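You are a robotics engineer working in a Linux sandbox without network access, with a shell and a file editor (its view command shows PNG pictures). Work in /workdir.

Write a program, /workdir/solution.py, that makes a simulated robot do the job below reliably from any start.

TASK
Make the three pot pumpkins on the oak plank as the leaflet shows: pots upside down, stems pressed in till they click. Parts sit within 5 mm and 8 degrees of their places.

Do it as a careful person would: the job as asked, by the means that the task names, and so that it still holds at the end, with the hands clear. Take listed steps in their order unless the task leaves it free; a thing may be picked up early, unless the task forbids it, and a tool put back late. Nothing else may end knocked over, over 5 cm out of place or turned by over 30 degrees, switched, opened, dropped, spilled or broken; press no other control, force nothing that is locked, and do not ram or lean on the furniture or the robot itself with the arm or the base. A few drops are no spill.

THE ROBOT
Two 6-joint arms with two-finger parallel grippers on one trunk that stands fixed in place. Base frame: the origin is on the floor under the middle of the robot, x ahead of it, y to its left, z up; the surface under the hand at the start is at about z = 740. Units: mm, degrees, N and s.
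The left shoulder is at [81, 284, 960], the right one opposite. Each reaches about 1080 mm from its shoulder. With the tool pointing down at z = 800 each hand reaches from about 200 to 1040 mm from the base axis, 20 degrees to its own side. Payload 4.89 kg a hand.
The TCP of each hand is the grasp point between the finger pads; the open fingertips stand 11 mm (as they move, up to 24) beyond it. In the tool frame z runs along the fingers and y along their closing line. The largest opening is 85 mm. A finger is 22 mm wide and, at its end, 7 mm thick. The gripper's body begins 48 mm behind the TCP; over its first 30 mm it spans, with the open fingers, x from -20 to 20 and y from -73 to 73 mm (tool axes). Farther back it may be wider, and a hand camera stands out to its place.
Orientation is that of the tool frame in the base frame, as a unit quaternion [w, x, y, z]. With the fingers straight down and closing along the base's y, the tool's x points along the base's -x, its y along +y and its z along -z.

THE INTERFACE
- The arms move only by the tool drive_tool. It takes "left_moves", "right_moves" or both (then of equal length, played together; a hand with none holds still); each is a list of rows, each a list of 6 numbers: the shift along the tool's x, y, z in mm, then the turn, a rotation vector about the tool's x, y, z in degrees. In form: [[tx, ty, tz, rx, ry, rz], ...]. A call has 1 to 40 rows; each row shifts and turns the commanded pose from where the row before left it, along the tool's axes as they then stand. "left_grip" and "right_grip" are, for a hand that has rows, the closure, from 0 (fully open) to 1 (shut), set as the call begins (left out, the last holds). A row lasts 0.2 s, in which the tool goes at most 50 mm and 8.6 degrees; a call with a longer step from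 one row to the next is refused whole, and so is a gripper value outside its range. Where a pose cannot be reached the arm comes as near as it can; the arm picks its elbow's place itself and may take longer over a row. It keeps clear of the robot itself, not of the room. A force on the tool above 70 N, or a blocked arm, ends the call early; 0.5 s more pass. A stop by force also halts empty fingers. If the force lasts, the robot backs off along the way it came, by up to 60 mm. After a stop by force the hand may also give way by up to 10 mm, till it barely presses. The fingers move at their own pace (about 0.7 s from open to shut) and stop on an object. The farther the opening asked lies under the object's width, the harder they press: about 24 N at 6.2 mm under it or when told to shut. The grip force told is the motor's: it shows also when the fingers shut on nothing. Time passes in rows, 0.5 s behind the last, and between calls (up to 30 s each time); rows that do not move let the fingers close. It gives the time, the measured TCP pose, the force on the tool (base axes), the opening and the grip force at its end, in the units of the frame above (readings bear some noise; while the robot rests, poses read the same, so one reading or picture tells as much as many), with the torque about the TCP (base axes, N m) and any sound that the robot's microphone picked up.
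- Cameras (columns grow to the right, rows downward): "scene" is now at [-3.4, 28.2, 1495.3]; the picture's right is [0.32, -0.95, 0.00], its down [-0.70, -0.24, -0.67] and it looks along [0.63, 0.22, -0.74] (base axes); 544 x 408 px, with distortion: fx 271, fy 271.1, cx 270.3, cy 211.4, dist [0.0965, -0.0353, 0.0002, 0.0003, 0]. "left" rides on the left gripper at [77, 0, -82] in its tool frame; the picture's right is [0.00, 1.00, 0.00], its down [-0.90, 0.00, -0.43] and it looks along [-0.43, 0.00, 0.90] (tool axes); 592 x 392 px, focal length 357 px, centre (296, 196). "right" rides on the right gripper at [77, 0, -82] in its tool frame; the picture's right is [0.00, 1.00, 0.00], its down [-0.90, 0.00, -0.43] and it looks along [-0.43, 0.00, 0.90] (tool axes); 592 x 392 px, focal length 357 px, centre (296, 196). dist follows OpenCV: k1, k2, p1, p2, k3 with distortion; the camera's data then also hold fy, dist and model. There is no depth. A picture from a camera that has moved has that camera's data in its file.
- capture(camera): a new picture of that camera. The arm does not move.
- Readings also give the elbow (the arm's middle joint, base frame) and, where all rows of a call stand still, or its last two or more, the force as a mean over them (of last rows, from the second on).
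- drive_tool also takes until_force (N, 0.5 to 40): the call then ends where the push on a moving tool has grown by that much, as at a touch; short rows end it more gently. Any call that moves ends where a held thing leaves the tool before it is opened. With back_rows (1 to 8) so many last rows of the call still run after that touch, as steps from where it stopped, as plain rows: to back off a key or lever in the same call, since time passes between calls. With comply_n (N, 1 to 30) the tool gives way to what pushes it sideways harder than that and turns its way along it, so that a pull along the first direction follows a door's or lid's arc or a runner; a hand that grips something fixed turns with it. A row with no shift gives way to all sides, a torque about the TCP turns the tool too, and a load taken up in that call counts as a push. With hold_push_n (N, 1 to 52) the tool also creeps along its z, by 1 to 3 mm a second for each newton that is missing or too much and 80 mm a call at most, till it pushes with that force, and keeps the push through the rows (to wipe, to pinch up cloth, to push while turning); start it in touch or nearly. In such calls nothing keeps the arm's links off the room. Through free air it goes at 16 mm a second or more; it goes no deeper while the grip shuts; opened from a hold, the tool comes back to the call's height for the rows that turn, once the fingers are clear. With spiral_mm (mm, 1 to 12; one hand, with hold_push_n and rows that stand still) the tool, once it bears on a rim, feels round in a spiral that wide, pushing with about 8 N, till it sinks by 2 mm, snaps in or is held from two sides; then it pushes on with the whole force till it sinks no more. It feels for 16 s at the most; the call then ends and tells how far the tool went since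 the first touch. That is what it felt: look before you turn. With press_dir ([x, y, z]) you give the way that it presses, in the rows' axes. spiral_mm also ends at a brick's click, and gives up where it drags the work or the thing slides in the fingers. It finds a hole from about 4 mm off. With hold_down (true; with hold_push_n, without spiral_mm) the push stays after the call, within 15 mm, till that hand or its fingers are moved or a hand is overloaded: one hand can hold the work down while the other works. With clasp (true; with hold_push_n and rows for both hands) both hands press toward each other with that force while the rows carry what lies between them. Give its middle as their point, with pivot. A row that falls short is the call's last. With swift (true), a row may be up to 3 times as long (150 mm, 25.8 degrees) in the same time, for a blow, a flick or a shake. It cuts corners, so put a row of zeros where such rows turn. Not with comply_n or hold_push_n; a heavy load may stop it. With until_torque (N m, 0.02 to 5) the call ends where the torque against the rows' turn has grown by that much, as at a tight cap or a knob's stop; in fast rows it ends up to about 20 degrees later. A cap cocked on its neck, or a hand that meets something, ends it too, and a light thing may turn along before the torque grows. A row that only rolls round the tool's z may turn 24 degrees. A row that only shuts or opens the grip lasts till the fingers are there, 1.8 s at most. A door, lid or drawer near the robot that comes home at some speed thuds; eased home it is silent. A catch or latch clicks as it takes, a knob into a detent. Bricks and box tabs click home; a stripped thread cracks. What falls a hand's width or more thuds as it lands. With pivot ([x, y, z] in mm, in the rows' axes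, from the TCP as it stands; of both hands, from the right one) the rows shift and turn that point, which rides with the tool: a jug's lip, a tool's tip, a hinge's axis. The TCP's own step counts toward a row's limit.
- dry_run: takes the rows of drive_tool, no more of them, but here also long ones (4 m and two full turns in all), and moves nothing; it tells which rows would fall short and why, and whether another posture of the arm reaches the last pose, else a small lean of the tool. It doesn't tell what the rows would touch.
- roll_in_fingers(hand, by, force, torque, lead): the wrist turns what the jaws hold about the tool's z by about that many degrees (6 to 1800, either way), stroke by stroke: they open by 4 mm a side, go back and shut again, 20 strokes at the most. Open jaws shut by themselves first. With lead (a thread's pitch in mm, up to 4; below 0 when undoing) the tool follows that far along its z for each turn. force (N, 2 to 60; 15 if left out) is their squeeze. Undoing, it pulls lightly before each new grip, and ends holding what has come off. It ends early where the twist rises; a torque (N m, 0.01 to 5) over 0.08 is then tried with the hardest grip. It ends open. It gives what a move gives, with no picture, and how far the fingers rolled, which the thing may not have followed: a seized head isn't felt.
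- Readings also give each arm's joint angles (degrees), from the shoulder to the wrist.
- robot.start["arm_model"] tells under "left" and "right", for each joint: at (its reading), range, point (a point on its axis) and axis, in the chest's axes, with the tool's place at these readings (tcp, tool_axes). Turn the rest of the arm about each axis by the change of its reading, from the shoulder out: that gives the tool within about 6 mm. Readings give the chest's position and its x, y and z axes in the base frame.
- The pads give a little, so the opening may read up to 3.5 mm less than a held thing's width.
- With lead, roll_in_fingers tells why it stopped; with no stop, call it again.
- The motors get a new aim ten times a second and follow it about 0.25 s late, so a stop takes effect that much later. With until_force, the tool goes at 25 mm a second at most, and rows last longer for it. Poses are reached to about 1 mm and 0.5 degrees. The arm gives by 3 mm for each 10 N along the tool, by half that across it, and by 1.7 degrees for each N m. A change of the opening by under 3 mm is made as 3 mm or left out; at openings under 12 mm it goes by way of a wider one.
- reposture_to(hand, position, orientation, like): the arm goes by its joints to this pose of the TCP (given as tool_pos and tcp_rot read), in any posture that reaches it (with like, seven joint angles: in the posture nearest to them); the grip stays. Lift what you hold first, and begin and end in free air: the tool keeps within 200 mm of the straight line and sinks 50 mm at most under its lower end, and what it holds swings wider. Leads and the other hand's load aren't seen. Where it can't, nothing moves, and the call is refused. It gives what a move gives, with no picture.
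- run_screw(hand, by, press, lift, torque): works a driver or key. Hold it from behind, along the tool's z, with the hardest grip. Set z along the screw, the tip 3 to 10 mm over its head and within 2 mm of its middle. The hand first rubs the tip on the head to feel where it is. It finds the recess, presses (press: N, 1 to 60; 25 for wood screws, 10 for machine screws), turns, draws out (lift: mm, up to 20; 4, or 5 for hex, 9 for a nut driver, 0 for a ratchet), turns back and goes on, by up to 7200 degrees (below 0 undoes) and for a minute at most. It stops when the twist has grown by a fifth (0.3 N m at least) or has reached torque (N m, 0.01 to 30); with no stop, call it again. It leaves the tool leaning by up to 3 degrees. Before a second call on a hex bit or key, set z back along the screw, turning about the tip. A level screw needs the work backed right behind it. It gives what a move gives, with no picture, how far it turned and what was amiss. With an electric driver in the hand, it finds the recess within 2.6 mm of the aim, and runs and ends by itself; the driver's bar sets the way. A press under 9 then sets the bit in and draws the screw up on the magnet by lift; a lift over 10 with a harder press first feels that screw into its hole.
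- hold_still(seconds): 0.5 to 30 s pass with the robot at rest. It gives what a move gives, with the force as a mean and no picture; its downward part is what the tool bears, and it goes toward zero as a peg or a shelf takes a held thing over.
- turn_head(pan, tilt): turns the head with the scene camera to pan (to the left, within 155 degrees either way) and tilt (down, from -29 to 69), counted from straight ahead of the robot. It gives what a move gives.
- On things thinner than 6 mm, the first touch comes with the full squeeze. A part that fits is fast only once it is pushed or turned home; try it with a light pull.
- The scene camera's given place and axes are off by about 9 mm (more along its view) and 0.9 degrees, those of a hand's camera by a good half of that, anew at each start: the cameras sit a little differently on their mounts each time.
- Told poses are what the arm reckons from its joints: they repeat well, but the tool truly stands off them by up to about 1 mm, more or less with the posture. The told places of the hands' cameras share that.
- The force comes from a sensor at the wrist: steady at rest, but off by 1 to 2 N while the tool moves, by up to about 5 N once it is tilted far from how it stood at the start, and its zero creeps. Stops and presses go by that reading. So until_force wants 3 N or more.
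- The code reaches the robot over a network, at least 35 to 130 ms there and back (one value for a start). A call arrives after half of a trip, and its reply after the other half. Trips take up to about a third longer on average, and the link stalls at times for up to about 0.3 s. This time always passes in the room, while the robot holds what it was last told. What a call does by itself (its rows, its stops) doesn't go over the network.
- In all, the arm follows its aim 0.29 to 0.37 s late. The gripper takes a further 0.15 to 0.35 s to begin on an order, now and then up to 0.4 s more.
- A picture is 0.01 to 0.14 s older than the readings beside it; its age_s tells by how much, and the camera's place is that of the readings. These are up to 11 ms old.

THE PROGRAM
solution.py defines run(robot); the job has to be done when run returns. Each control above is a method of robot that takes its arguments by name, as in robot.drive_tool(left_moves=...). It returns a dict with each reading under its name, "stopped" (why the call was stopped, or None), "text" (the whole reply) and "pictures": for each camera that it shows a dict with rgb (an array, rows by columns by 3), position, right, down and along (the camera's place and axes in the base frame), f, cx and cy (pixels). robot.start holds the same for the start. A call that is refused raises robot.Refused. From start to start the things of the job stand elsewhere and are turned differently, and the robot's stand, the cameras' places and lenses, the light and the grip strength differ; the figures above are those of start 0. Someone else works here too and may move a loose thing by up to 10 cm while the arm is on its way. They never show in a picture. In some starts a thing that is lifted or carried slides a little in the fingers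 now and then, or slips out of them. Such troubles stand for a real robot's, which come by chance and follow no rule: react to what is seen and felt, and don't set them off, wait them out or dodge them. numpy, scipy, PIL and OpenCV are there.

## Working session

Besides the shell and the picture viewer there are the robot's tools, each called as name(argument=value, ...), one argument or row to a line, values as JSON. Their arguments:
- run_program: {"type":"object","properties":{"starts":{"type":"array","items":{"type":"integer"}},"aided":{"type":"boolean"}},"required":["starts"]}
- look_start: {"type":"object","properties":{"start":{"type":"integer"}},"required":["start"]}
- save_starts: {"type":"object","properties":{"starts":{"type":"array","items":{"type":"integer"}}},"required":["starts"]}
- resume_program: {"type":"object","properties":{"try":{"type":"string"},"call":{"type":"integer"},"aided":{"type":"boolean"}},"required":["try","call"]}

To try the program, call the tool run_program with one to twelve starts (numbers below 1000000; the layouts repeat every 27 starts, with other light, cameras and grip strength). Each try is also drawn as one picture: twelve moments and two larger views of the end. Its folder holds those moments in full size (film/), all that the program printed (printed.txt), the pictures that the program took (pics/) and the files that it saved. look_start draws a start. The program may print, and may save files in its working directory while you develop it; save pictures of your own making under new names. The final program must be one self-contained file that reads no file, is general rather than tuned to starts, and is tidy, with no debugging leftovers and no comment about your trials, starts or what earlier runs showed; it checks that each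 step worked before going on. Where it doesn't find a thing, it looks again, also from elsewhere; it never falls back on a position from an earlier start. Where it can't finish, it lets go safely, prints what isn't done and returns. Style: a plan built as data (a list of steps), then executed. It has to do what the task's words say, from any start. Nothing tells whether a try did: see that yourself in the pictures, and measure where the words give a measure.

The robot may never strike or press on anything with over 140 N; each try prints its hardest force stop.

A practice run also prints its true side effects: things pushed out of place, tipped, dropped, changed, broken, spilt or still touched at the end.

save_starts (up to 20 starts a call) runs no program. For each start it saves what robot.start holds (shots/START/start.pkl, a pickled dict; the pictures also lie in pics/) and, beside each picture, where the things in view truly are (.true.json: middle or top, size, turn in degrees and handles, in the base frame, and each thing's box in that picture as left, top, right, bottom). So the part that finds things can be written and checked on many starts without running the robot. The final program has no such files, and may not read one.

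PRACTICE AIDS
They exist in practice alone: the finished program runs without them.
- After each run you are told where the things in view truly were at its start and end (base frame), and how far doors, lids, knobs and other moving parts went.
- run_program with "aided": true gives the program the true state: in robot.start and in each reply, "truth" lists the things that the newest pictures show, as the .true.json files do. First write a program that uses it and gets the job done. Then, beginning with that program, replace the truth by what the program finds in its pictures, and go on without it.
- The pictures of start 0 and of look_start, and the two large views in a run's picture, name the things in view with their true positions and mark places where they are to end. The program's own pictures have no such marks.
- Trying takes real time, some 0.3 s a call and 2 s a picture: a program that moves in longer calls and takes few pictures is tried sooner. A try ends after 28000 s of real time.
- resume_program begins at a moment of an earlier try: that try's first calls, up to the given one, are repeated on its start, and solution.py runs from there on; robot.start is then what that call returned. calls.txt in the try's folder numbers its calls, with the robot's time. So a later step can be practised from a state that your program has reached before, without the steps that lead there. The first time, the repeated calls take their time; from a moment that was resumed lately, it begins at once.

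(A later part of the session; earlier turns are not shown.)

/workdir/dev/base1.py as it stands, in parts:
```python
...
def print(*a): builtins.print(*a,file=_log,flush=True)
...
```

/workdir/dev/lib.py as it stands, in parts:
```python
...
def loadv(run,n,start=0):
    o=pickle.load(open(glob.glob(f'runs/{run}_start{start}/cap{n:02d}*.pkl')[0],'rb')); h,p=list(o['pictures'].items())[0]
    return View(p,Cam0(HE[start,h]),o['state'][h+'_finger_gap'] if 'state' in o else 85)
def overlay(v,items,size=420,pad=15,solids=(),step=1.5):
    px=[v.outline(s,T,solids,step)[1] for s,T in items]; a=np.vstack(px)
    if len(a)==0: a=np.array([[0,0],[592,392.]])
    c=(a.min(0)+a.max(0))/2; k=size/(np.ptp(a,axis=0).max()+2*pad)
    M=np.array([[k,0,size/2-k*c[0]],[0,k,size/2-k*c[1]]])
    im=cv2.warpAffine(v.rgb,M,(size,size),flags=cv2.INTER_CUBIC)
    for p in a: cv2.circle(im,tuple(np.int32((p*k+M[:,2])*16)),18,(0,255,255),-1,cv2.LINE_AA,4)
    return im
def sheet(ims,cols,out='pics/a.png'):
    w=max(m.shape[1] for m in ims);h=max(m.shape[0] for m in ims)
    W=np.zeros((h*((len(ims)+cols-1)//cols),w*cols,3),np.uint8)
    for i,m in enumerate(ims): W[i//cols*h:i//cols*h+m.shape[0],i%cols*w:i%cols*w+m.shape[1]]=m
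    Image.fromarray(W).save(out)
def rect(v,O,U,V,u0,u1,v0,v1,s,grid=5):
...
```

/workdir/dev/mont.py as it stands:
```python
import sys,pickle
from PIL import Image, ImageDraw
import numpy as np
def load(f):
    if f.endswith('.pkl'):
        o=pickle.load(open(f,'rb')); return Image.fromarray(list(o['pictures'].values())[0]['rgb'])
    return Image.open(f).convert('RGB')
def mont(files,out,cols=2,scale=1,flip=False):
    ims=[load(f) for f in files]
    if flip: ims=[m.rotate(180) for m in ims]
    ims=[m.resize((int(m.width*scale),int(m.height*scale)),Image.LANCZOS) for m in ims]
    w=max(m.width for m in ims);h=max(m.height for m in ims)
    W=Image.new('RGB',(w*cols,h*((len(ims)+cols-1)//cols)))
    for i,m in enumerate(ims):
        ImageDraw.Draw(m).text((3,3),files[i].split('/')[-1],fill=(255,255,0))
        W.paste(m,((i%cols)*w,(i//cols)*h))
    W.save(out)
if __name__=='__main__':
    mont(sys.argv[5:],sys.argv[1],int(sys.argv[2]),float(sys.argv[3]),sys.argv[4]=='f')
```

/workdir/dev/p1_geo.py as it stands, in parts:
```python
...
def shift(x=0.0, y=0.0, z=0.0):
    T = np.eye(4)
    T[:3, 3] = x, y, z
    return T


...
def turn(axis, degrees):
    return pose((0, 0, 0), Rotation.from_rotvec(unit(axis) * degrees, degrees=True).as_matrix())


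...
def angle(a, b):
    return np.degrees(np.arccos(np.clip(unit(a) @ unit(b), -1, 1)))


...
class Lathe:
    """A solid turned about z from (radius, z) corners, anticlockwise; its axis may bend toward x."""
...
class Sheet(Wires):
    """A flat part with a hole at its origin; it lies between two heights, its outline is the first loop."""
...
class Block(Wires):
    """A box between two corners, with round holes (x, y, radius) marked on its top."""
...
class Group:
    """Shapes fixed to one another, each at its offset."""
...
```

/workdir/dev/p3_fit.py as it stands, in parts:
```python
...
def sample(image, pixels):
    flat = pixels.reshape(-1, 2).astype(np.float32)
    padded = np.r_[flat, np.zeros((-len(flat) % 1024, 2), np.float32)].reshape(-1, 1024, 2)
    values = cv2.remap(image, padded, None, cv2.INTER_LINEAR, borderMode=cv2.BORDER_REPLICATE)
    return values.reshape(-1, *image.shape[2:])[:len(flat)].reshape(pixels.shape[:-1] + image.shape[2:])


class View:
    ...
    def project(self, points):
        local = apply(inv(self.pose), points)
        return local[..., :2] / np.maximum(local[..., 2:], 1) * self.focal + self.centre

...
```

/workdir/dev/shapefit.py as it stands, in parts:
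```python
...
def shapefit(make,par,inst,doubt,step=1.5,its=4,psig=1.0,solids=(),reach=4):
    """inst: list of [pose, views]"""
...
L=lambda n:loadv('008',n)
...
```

run_program(
  starts=[0],
  aided=true,
)

```text
start 0: the program ran to its end; ended at 138 s after 109 calls; force stops 0; side effects: none; picture: runs/009_start0/film.png
truly, at the start (base frame, mm): oak display plank middle [848.0, 180.0, 752.0], turned -90.0 degrees; large pumpkin pot middle [674.0, 566.0, 790.0], turned -90.0 degrees; burlap collar middle [625.0, 146.0, 761.0], turned -90.0 degrees; green maple leaf middle [721.0, 146.0, 766.0], turned -90.0 degrees; middle pumpkin pot middle [674.0, 456.0, 784.0], turned -90.0 degrees; burlap collar middle [625.0, 56.0, 761.0], turned -90.0 degrees; yellow maple leaf middle [721.0, 56.0, 766.0], turned -90.0 degrees; little pumpkin pot middle [673.0, 359.0, 778.0], turned -90.0 degrees; burlap collar middle [624.0, -34.0, 761.0], turned -90.0 degrees; red maple leaf middle [721.0, -34.0, 766.0], turned -90.0 degrees; birch twig stem middle [629.0, -156.0, 758.0], turned 60.0 degrees; cork stem middle [788.0, -131.0, 751.0], turned -157.0 degrees; green knob stem middle [782.0, -67.0, 752.0], turned -84.0 degrees; pumpkin parts board middle [672.0, 231.0, 755.0], turned -90.0 degrees; cabinet handle middle [855.0, 475.0, 758.0], turned -78.0 degrees; burlap square middle [867.0, -102.0, 741.0], its own corners [[805.0, -52.0, 740.0], [820.0, -161.0, 740.0], [928.0, -150.0, 741.0], [914.0, -42.0, 741.0]], 100% lying open
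truly, at the end (base frame, mm): oak display plank middle [848.0, 180.0, 752.0], turned -90.0 degrees; large pumpkin pot middle [674.0, 567.0, 790.0], turned -90.0 degrees; burlap collar middle [623.0, 145.0, 761.0], turned -90.0 degrees; green maple leaf middle [720.0, 146.0, 766.0], turned -90.0 degrees; middle pumpkin pot middle [673.0, 456.0, 784.0], turned -90.0 degrees; burlap collar middle [624.0, 57.0, 761.0], turned -90.0 degrees; yellow maple leaf middle [720.0, 56.0, 766.0], turned -90.0 degrees; little pumpkin pot middle [673.0, 359.0, 778.0], turned -90.0 degrees; burlap collar middle [623.0, -33.0, 761.0], turned -90.0 degrees; red maple leaf middle [720.0, -34.0, 766.0], turned -90.0 degrees; birch twig stem middle [628.0, -156.0, 758.0], turned 60.0 degrees; cork stem middle [788.0, -131.0, 751.0], turned -157.0 degrees; green knob stem middle [782.0, -67.0, 752.0], turned -84.0 degrees; cabinet handle middle [855.0, 475.0, 758.0], turned -78.0 degrees; glue gun middle [907.0, 689.0, 794.0], turned -68.0 degrees; drip tile middle [944.0, 597.0, 743.0], turned -68.0 degrees
truly, parts that move: glue gun trigger turns from 0 (shut) to 18 (open) degrees: -0 at the start, -0 to -0 on the way, -0 at the end
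```

```bash
cd /workdir; grep -v '^cap' runs/009_start0/log.txt | sed -E 's/left [0-9]+ //; s/\[[- 0-9.]+\] F/F/; s/np.float64//g' | grep -E 'TRUTH|=====|still|up2|stopped|touch|\[.[a-z]' | cut -c1-230; R=runs/009_start0;  python3 dev/mont.py pics/a.png 4 0.8 f $R/cap0{1,2,4,6,9,8}*.pkl $R/cap1{2,5,8,9}*.pkl $R/cap2{3,6}*.pkl
```

```text
===== leaf [730, 146, 762] 0 0
still [730.1, 146.0, 778.7] None F [0.0, 0.3, 0.7] [-0.04, -0.02, 0.03] gap 55.2 23.9 2.92 11.3 []
   TRUTH [('green ma', [721.0, 146.0, 766.0], -90.0, 1), ('pot pump', [1002.0, 195.0, 860.0], -90.0, 0)]
   TRUTH [('green ma', [721.0, 146.0, 787.0], -90.0, 0), ('pot pump', [1002.0, 195.0, 860.0], -90.0, 0)]
   TRUTH [('green ma', [721.0, 146.0, 766.0], -90.0, 0), ('pot pump', [1002.0, 195.0, 860.0], -90.0, 0)]
===== leaf [715, 146, 762] 0 0
still [715.4, 146.1, 780.2] None F [0.0, 0.0, 3.4] [0.03, -0.01, 0.01] gap 53.6 23.9 4.05 23.9 []
   TRUTH [('green ma', [721.0, 146.0, 766.0], -89.0, 0), ('pot pump', [1002.0, 195.0, 860.0], -90.0, 0)]
   TRUTH [('green ma', [721.0, 146.0, 766.0], -90.0, 0), ('pot pump', [1002.0, 195.0, 860.0], -90.0, 0)]
===== leaf [701, 146, 762] 0 0
still [701.1, 145.9, 779.3] None F [-0.2, -0.3, 0.8] [0.04, -0.03, 0.01] gap 48.8 23.2 3.27 33.6 []
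   TRUTH [('green ma', [721.0, 146.0, 766.0], -90.0, 0), ('pot pump', [1002.0, 195.0, 860.0], -90.0, 0)]
   TRUTH [('green ma', [721.0, 146.0, 766.0], -90.0, 0), ('pot pump', [1002.0, 195.0, 860.0], -90.0, 0)]
===== leaf [715, 147.5, 762] 28.5 0
still [715.6, 147.3, 778.7] None F [2.2, -2.6, 0.7] [-0.03, -0.05, 0.04] gap 59.1 24.1 3.02 43.8 []
   TRUTH [('green ma', [720.0, 148.0, 766.0], -90.0, 5), ('pot pump', [1002.0, 195.0, 860.0], -90.0, 0)]
   TRUTH [('green ma', [719.0, 149.0, 785.0], -90.0, 5), ('pot pump', [1002.0, 195.0, 860.0], -90.0, 0)]
   TRUTH [('green ma', [720.0, 148.0, 766.0], -90.0, 0), ('pot pump', [1002.0, 195.0, 860.0], -90.0, 0)]
===== leaf [721, 146, 762] 90 0
still [721.3, 147.0, 779.7] None F [-0.2, -0.1, 0.5] [0.01, -0.03, 0.0] gap 54.9 23.7 3.15 57.1 []
   TRUTH [('green ma', [722.0, 148.0, 766.0], -90.0, 0), ('pot pump', [1002.0, 195.0, 860.0], -90.0, 0)]
   TRUTH [('green ma', [722.0, 147.0, 786.0], -90.0, 0), ('pot pump', [1002.0, 195.0, 860.0], -90.0, 0)]
   TRUTH [('green ma', [721.0, 147.0, 766.0], -90.0, 0), ('pot pump', [1002.0, 195.0, 860.0], -90.0, 0)]
===== leaf [728, 146, 764] 0 -35
still [737.9, 145.9, 777.5] None F [1.6, -1.1, -0.1] [0.13, 0.29, -0.15] gap 55.2 23.9 1.09 71.2 []
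   TRUTH [('green ma', [720.0, 146.0, 766.0], -91.0, 1), ('pot pump', [1002.0, 195.0, 860.0], -90.0, 0)]
   TRUTH [('green ma', [720.0, 146.0, 787.0], -91.0, 1), ('pot pump', [1002.0, 195.0, 860.0], -90.0, 0)]
   TRUTH [('green ma', [720.0, 146.0, 766.0], -90.0, 0), ('pot pump', [1002.0, 195.0, 860.0], -90.0, 0)]
===== collar [625, 146, 760.5] 0 0
still [625.4, 146.0, 778.7] None F [0.1, 0.1, 0.7] [-0.03, 0.0, 0.02] gap 52.4 24.3 1.6 85.6 []
   TRUTH [('burlap c', [624.0, 146.0, 762.0], -90.0, 2)]
   TRUTH [('burlap c', [624.0, 146.0, 781.0], -90.0, 3)]
   TRUTH [('burlap c', [624.0, 146.0, 761.0], -90.0, 0)]
===== collar [625, 146, 760.5] 13 0
still [624.6, 145.5, 778.2] None F [0.0, 0.3, 0.6] [-0.03, -0.02, 0.03] gap 54.0 23.2 1.03 98.1 []
   TRUTH [('burlap c', [624.0, 145.0, 762.0], -90.0, 2)]
   TRUTH [('burlap c', [624.0, 145.0, 761.0], -90.0, 0)]
===== collar [625, 146, 764] 0 -35
still [635.2, 146.6, 778.3] None F [1.7, -0.9, -0.3] [0.07, 0.31, -0.1] gap 52.4 23.3 1.93 108.2 []
   TRUTH [('burlap c', [624.0, 146.0, 762.0], -90.0, 3)]
   TRUTH [('burlap c', [624.0, 146.0, 783.0], -90.0, 3)]
   TRUTH [('burlap c', [623.0, 145.0, 761.0], -90.0, 0)]
still [673.7, 525.6, 826.3] None F [-0.1, 0.2, 0.7] [-0.17, -0.04, 0.01] gap 10.0 24.2 1.78 125.2 []
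   TRUTH [('large pu', [674.0, 569.0, 791.0], -90.0, 178)]
still [674.4, 525.0, 868.0] None F [-0.7, 0.6, -2.1] [-0.15, -0.13, -0.02] gap 10.0 24.0 1.89 128.3 []
   TRUTH [('large pu', [674.0, 569.0, 833.0], -90.0, 178)]
lin [674.  525.6 821. ] [674.8, 525.4, 825.8] stopped in row 10 (left hand): the force on the tool changed by as much as was asked; the commanded pose now lies on the row's line, as far along as the tool got F [-0.3, 0.1, 0.8] [-0
still [674.8, 525.4, 825.8] None F [-0.3, 0.2, 0.7] [-0.12, -0.08, -0.01] gap 10.0 23.8 4.28 132.5 []
up2 [674.1, 525.1, 827.8] None F [-0.3, 0.3, -1.3] [-0.13, -0.06, 0.01] gap 10.0 23.8 2.6 133.7 []
still [674.2, 525.1, 827.9] None F [-0.4, 0.3, -1.3] [-0.13, -0.09, 0.0] gap 10.0 23.6 2.13 135.1 []
   TRUTH []
```

View /workdir/pics/a.png

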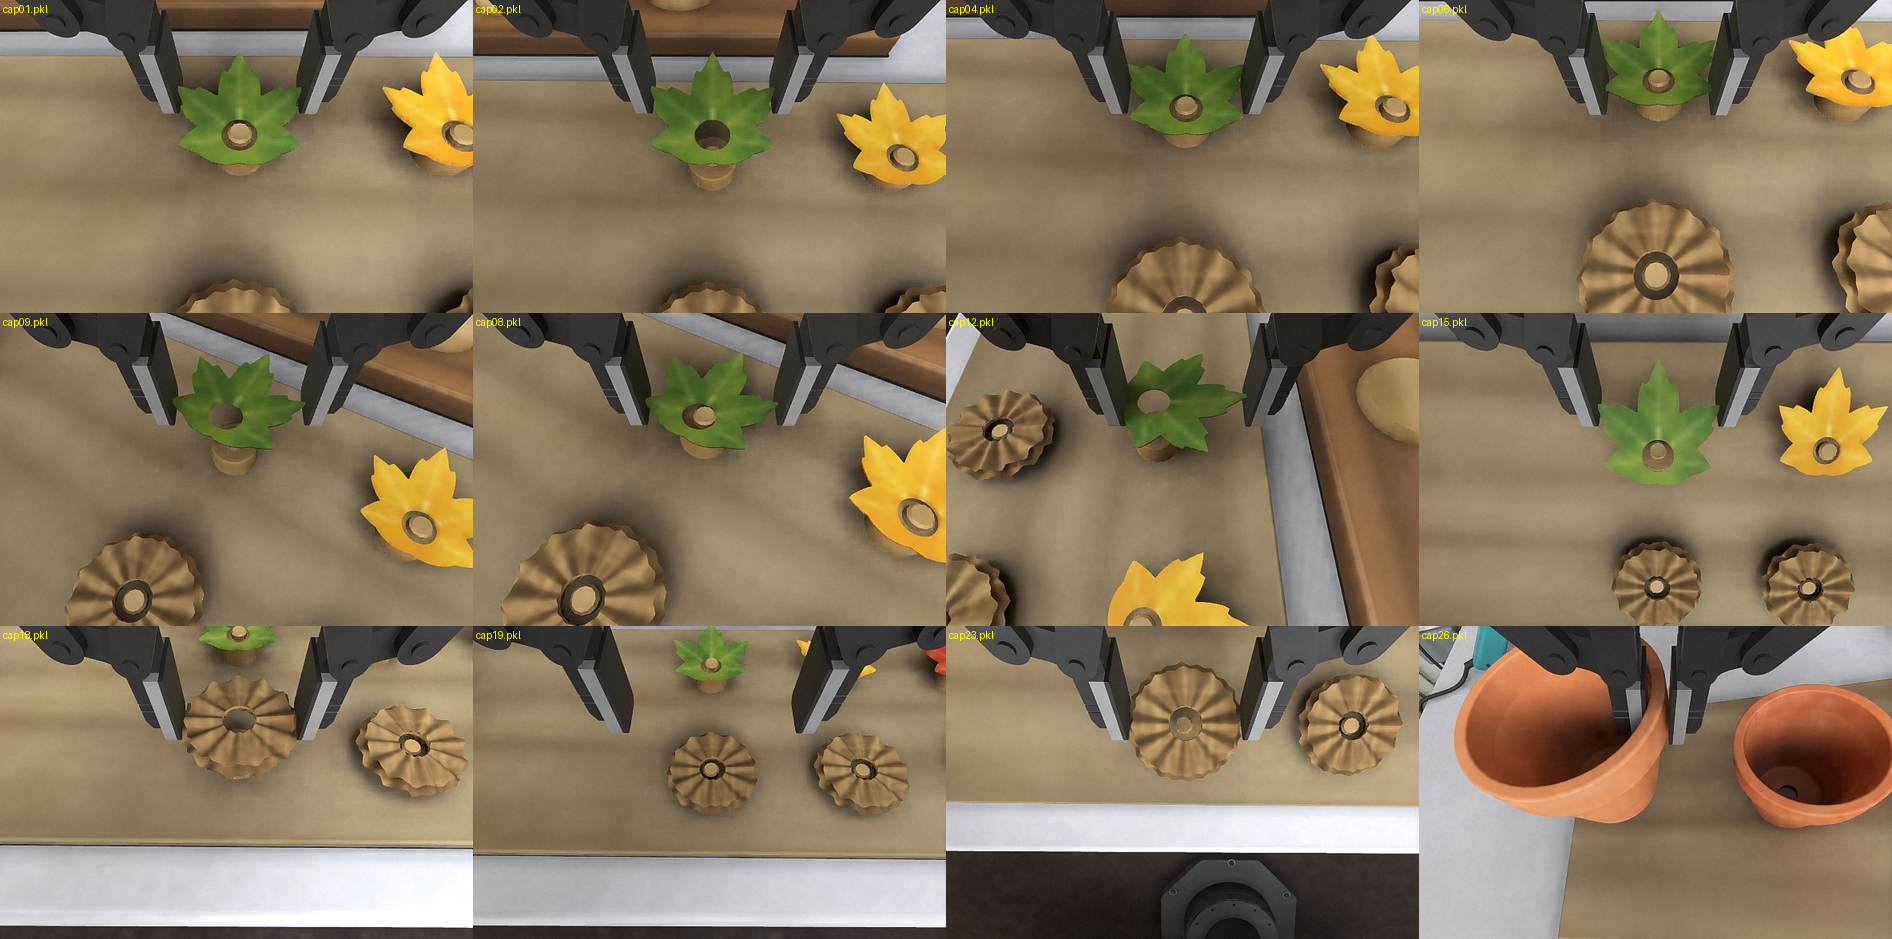

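```bash
cd /workdir; cat > dev/t5.py <<'EOF'
exec(open('dev/shapefit.py').read())
ims=[rect(L(10),[624,146,763],-Y,X,-30,30,-30,30,9),rect(L(11),[600,146,757],-Y,Z,-30,30,-15,20,9),rect(L(11),[624,146,757],-Y,Z,-30,30,-15,20,9),rect(L(8),[624,146,757],[-.87,-.5,0],Z,-30,30,-25,25,9)]
a=np.radians(-97+180)
ims+=[rect(L(19),[629,-156,758],X,Y,-35,35,-18,18,8),rect(L(20),[629,-156,758],X,Z,-35,35,-18,18,8),rect(L(21),[629,-156,758],X,Y,-35,35,-25,25,8),rect(L(8),[706,146,749],[-.87,-.5,0],Z,-30,30,-10,30,9)]
sheet(ims,4)
v=L(10); th=np.arange(360)*np.pi/180
for r in (14,20,23,25,26):
    g=sample(v.smooth,v.project(np.array([624,146,763])+r*np.c_[np.sin(th),-np.cos(th),0*th]))[:,0]; F=np.fft.rfft(g); k=np.argsort(-abs(F[4:]))[:3]+4
    print(r,k,abs(F[k]).round(),(np.degrees(-np.angle(F[k]))/k).round(1))
EOF
python3 dev/t5.py
```

```text
14 [11 13 12] [3709. 3146. 2828.] [-7.5 -5.3  0.9]
20 [11 13 12] [3878. 3155. 2456.] [-8.2 -5.2  0.6]
23 [11 13 12] [4106. 2853. 2242.] [-8.3 -6.2  0.5]
25 [11 12 10] [3262. 2885. 1917.] [-4.6  3.9  8.6]
26 [11 12 13] [2764. 1499. 1422.] [-2.   7.6  2.1]
```

View /workdir/pics/a.png

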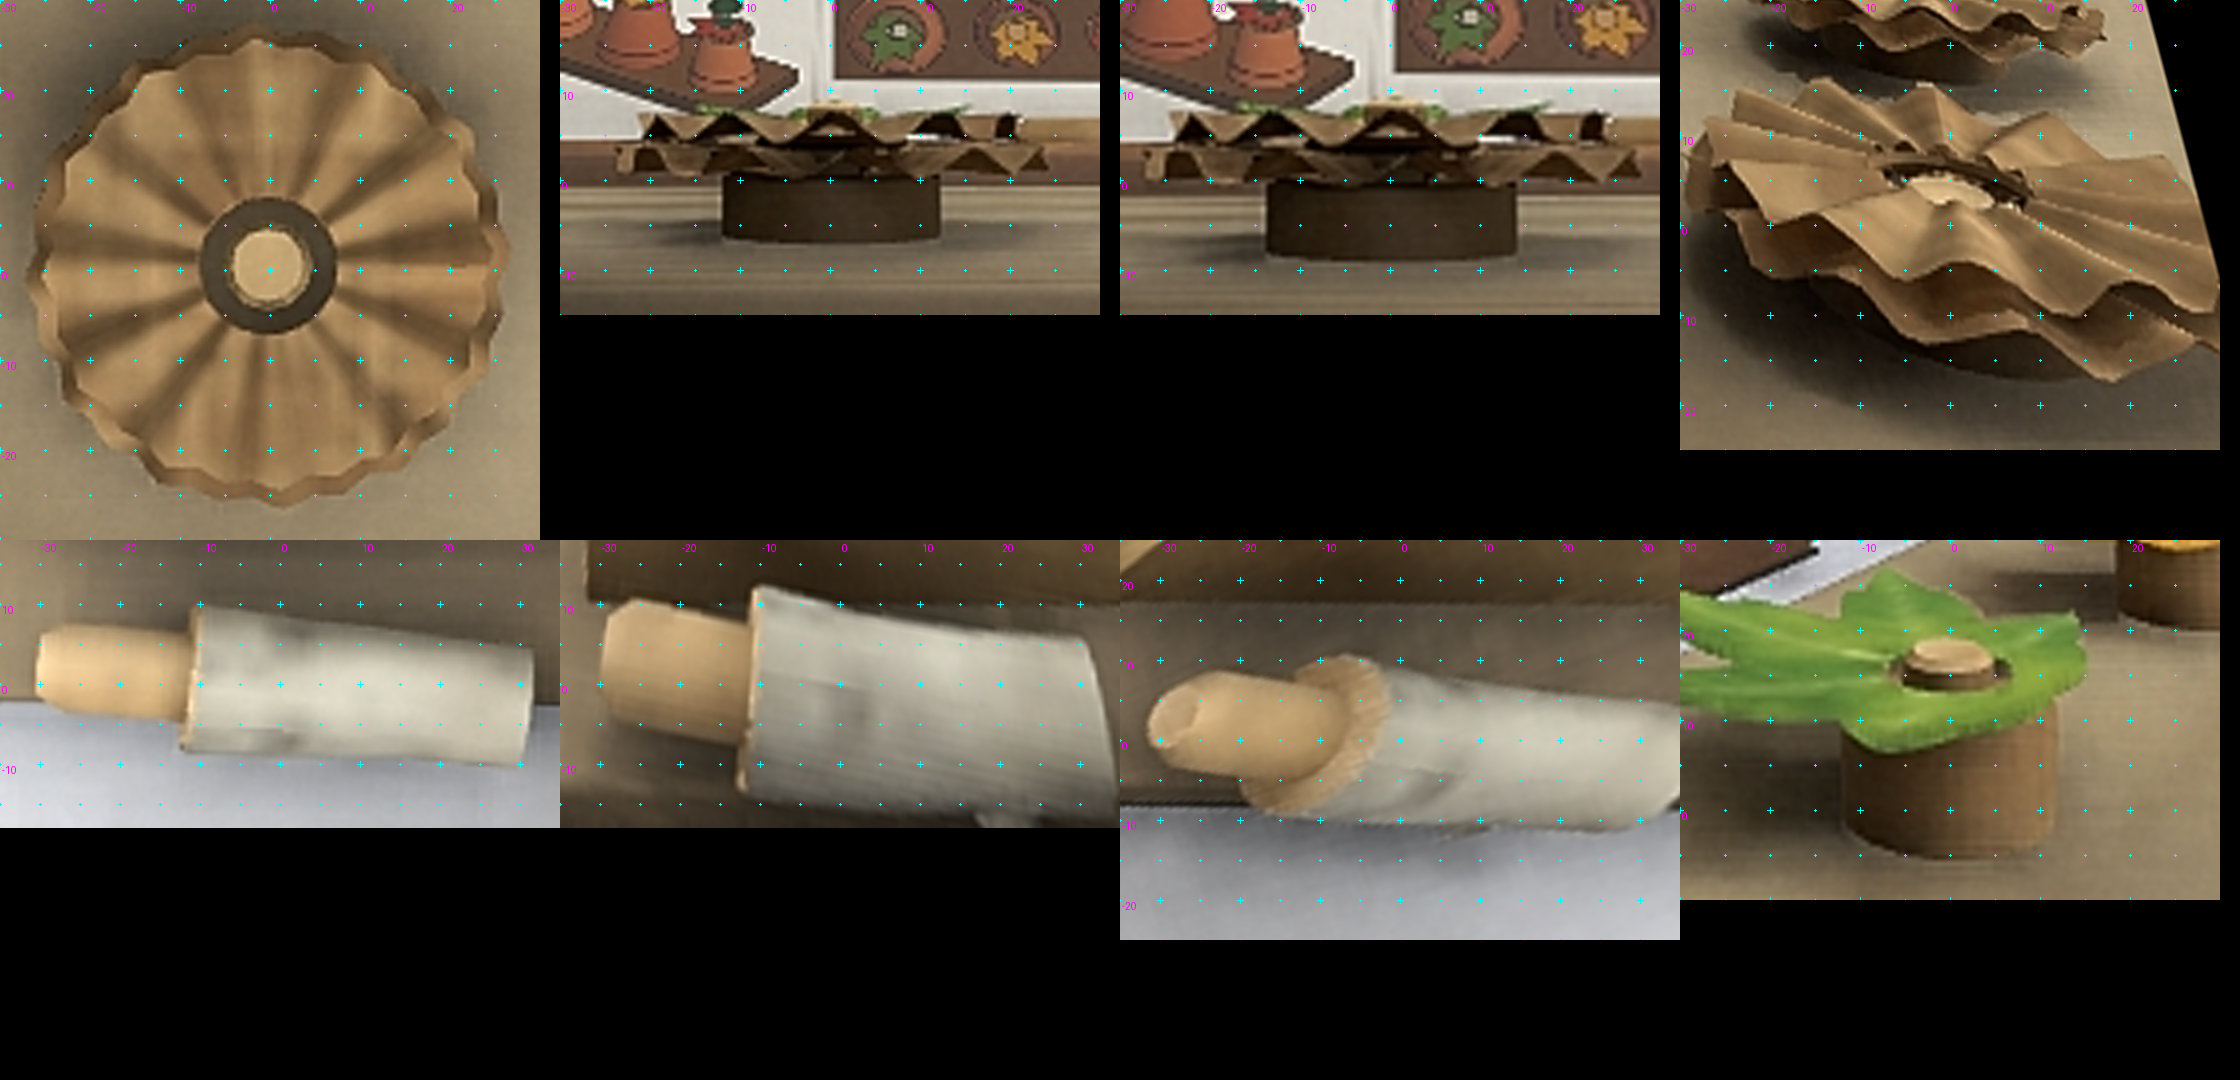

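```bash
cd /workdir; cat > dev/t6.py <<'EOF'
exec(open('dev/shapefit.py').read())
ims=[]
def mk(n1,n2):
  def collar(p):
    a=np.arange(96)*2*np.pi/96; d=np.c_[np.cos(a),np.sin(a),0*a]
    def wave(n,r,z,amp,ph,w): 
        c=np.cos(n*(a-np.radians(ph))); return d*(r+w*c)[:,None]+(z+amp*c)[:,None]*Z
    return Sheet([wave(n1,*p[:5]),wave(n2,*p[5:10])],(p[10],p[11]),1.5,5.5)
  return collar
vs=[L(10),L(8),loadv('004',9),L(11)]
best=[]; T=shift(624.5,146,757)@turn(Z,-90)
for n1 in (12,13,14,16):
 for ph in np.arange(6)*60/n1:
    S=mk(n1,12)([26,1.8,1.6,ph,.3,24.3,6.2,1.6,0,.3,7.5,6])
    best.append((round(fit(S,T,vs,[1,1,.1,.1,.1,.1],reach=2).support,3),n1,ph))
print(sorted(best)[::-1][:6]); _,n1,ph=max(best)
V9=lambda n:loadv('009',n)
I=[[T,vs],[shift(624,-34,757)@turn(Z,-90),[loadv('004',12),loadv('004',13)]],[shift(624,56,757)@turn(Z,-90),[L(10),L(8),V9(19),V9(23),V9(18)]]]
S=shapefit(mk(n1,12),[26,1.8,1.6,ph,.3,24.3,6.2,1.6,0,.3,7.5,6],I,[2,2,.05,.05,.05,.1],reach=2); ims+=[overlay(v,[(S,I[0][0])],380) for v in vs[:2]+vs[3:]]
def birch(p):
    r0,r1,r2,H,b=p[:5]
    zs=[0,6,14,24,34,H]; rs=[r0,r1,r1+(r2-r1)*.3,r1+(r2-r1)*.55,r1+(r2-r1)*.8,r2]
    return Lathe([(0,-18.6),(3.5,-18.6),(5.5,-15.4),(5.5,0)]+list(zip(rs,zs))+[(0,H)],creases=(1,4,9),bend=[(z,b*(z/H)**2) for z in np.linspace(0,H,8)])
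vs=[L(19),L(20),L(21),L(22),L(23),L(24),loadv('004',12)]
best=[]
for roll in range(0,360,45):
    T=shift(629,-156,758)@turn(Z,-4)@turn(Y,97)@shift(z=-11.5)@turn(Z,roll)
    f=fit(birch([9.2,8.5,7.3,42,5]),T,vs,[3,3,3,8,8,8],reach=6); best.append((f.support,roll,f.pose))
print([(round(b[0],2),b[1]) for b in best])
I=[[max(best,key=lambda b:b[0])[2],vs]]
S=shapefit(birch,[9.2,8.5,7.3,42,5],I,[3,3,3,9,9,9]); ims+=[overlay(v,[(S,I[0][0])],380) for v in vs[:3]+vs[4:]]
def board(p):
    ped=lambda r,h,pr,ph:Lathe([(0,9),(r,9),(r,9+h),(pr,9+h),(pr,9+h+ph-.6),(pr-.6,9+h+ph),(0,9+h+ph)],creases=(1,2,5))
    return Group([(Block((-p[0],-p[1],0),(p[0],p[1],p[2])),(0,0,0)),(Block((-p[3],-p[4],9),(p[3],p[4],p[5]),[(0,y,p[7]) for y in (-p[8],0,p[8])]),(p[6],0,0))]+[(ped(14,8,4.5,5),(x,p[9],0)) for x in (85,175,265)]+[(ped(12,14,4.5,4),(x,p[10],0)) for x in (85,175,265)])
vs=[L(2),L(4),L(7),L(10),L(19),L(22),L(23),L(24),loadv('004',8),loadv('004',10)]
I=[[shift(672,231,740)@turn(Z,-90.2),vs]]
S=shapefit(board,[390,95,8.5,15,75,31,350,6.5,60,-47,34],I,[2,2,.05,.02,.02,1],step=3,reach=5); ims+=[overlay(vs[5],[(S,I[0][0])],380,step=3)]
sheet(ims,5)
EOF
python3 dev/t6.py
```

```text
[(0.489, 12, np.float64(10.0)), (0.486, 12, np.float64(5.0)), (0.481, 14, np.float64(8.571428571428571)), (0.48, 14, np.float64(0.0)), (0.48, 13, np.float64(18.46153846153846)), (0.479, 13, np.float64(0.0))]
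par [27.17, 1.62, 1.56, 7.73, -0.06, 24.44, 5.65, 1.59, 1.1, 0.01, 7.63, 5.39] med 0.36 support 0.57
  pose [624.39 146.09 757.07] x [ 0. -1.  0.] z [0. 0. 1.]
  pose [624.24 -33.62 757.02] x [-0. -1. -0.] z [-0. -0.  1.]
  pose [623.37  55.76 756.86] x [-0. -1.  0.] z [-0.  0.  1.]
[(0.51, 0), (0.51, 45), (0.5, 90), (0.54, 135), (0.56, 180), (0.55, 225), (0.49, 270), (0.48, 315)]
par [9.34, 8.99, 7.58, 41.01, 4.11] med 0.27 support 0.62
  pose [ 617.6  -155.54  757.47] x [ 0.13 -0.01  0.99] z [ 0.99 -0.09 -0.13]
par [389.81, 94.63, 8.31, 15.54, 75.74, 30.97, 349.66, 6.54, 60.16, -47.1, 34.78] med 0.3 support 0.53
  pose [672.21 230.91 739.47] x [-0. -1. -0.] z [-0. -0.  1.]
```

View /workdir/pics/a.png

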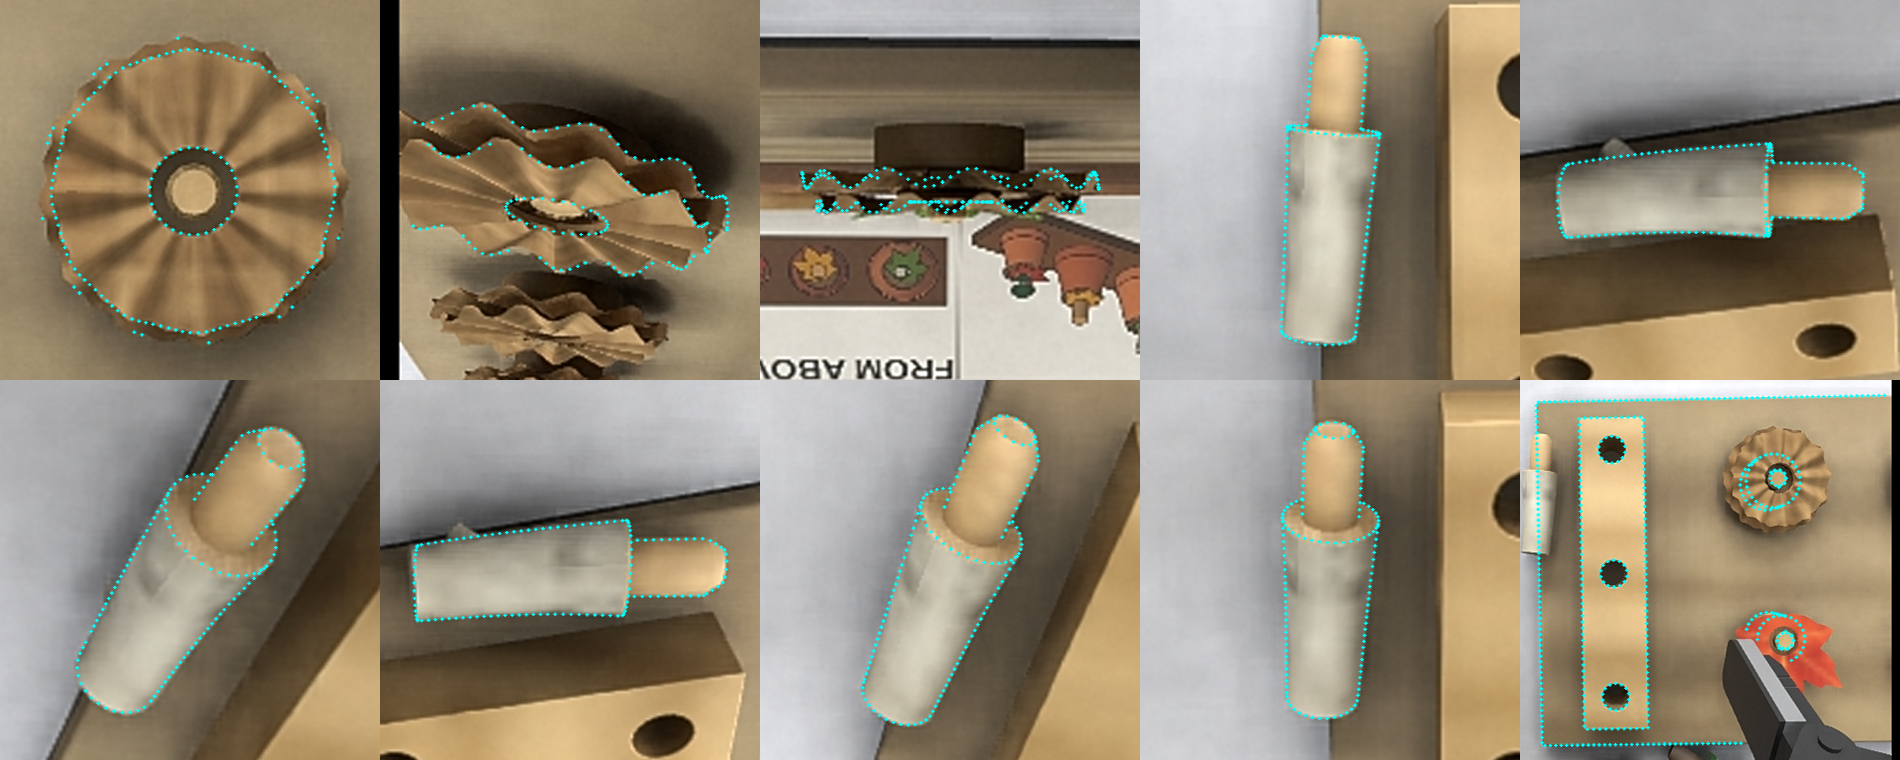

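```bash
cd /workdir; sed -e 's/for n1 in (12,13,14,16)/for n1 in (14,)/; s/\[26,1.8/[26.7,1.6/g; /^def birch/,$d' dev/t6.py > /tmp/t.py; python3 /tmp/t.py; cat > dev/t7.py <<'EOF'
exec(open('dev/shapefit.py').read())
import json
out=[]
for s in (0,8,16,26):
    d=pickle.load(open(f'shots/{s}/start.pkl','rb')); p=d['pictures']['scene']
    pl=[t for t in json.load(open(f'shots/{s}/pics/000_scene.true.json'))['things'] if 'plank' in t['name']][0]['centre']
    u,w=np.meshgrid(np.arange(950,-750,-2.),np.arange(500,-450,-2.)); P=np.stack([w+pl[0],u+pl[1],740+0*u],-1)
    R=np.array([p['right'],p['down'],p['along']]); q=(P-p['position'])@R.T
    K=np.array([[p['f'],0,p['cx']],[0,p['fy'],p['cy']],[0,0,1]])
    px=cv2.projectPoints(q.reshape(-1,3),np.zeros(3),np.zeros(3),K,np.array(p['dist'],float))[0].reshape(*u.shape,2).astype('f')
    im=cv2.remap(p['rgb'],px,None,cv2.INTER_CUBIC)
    for a in range(-700,950,100):
        for b in range(-400,500,100): cv2.circle(im,((950-a)//2,(500-b)//2),2 if a and b else 3,(0,255,255) if a and b else (255,0,255),-1)
    out.append(im)
sheet(out,2)
EOF
python3 dev/t7.py
```

```text
[(0.498, 14, np.float64(8.571428571428571)), (0.498, 14, np.float64(0.0)), (0.495, 14, np.float64(12.857142857142858)), (0.494, 14, np.float64(21.428571428571427)), (0.492, 14, np.float64(17.142857142857142)), (0.492, 14, np.float64(4.285714285714286))]
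par [26.96, 1.47, 1.43, 9.19, 0.15, 24.44, 5.64, 1.58, 1.06, 0.02, 7.63, 5.43] med 0.4 support 0.54
  pose [624.38 146.1  757.11] x [ 0. -1.  0.] z [0. 0. 1.]
  pose [624.2  -33.64 756.99] x [ 0. -1. -0.] z [-0. -0.  1.]
  pose [623.33  55.73 756.88] x [-0. -1.  0.] z [-0.  0.  1.]
```

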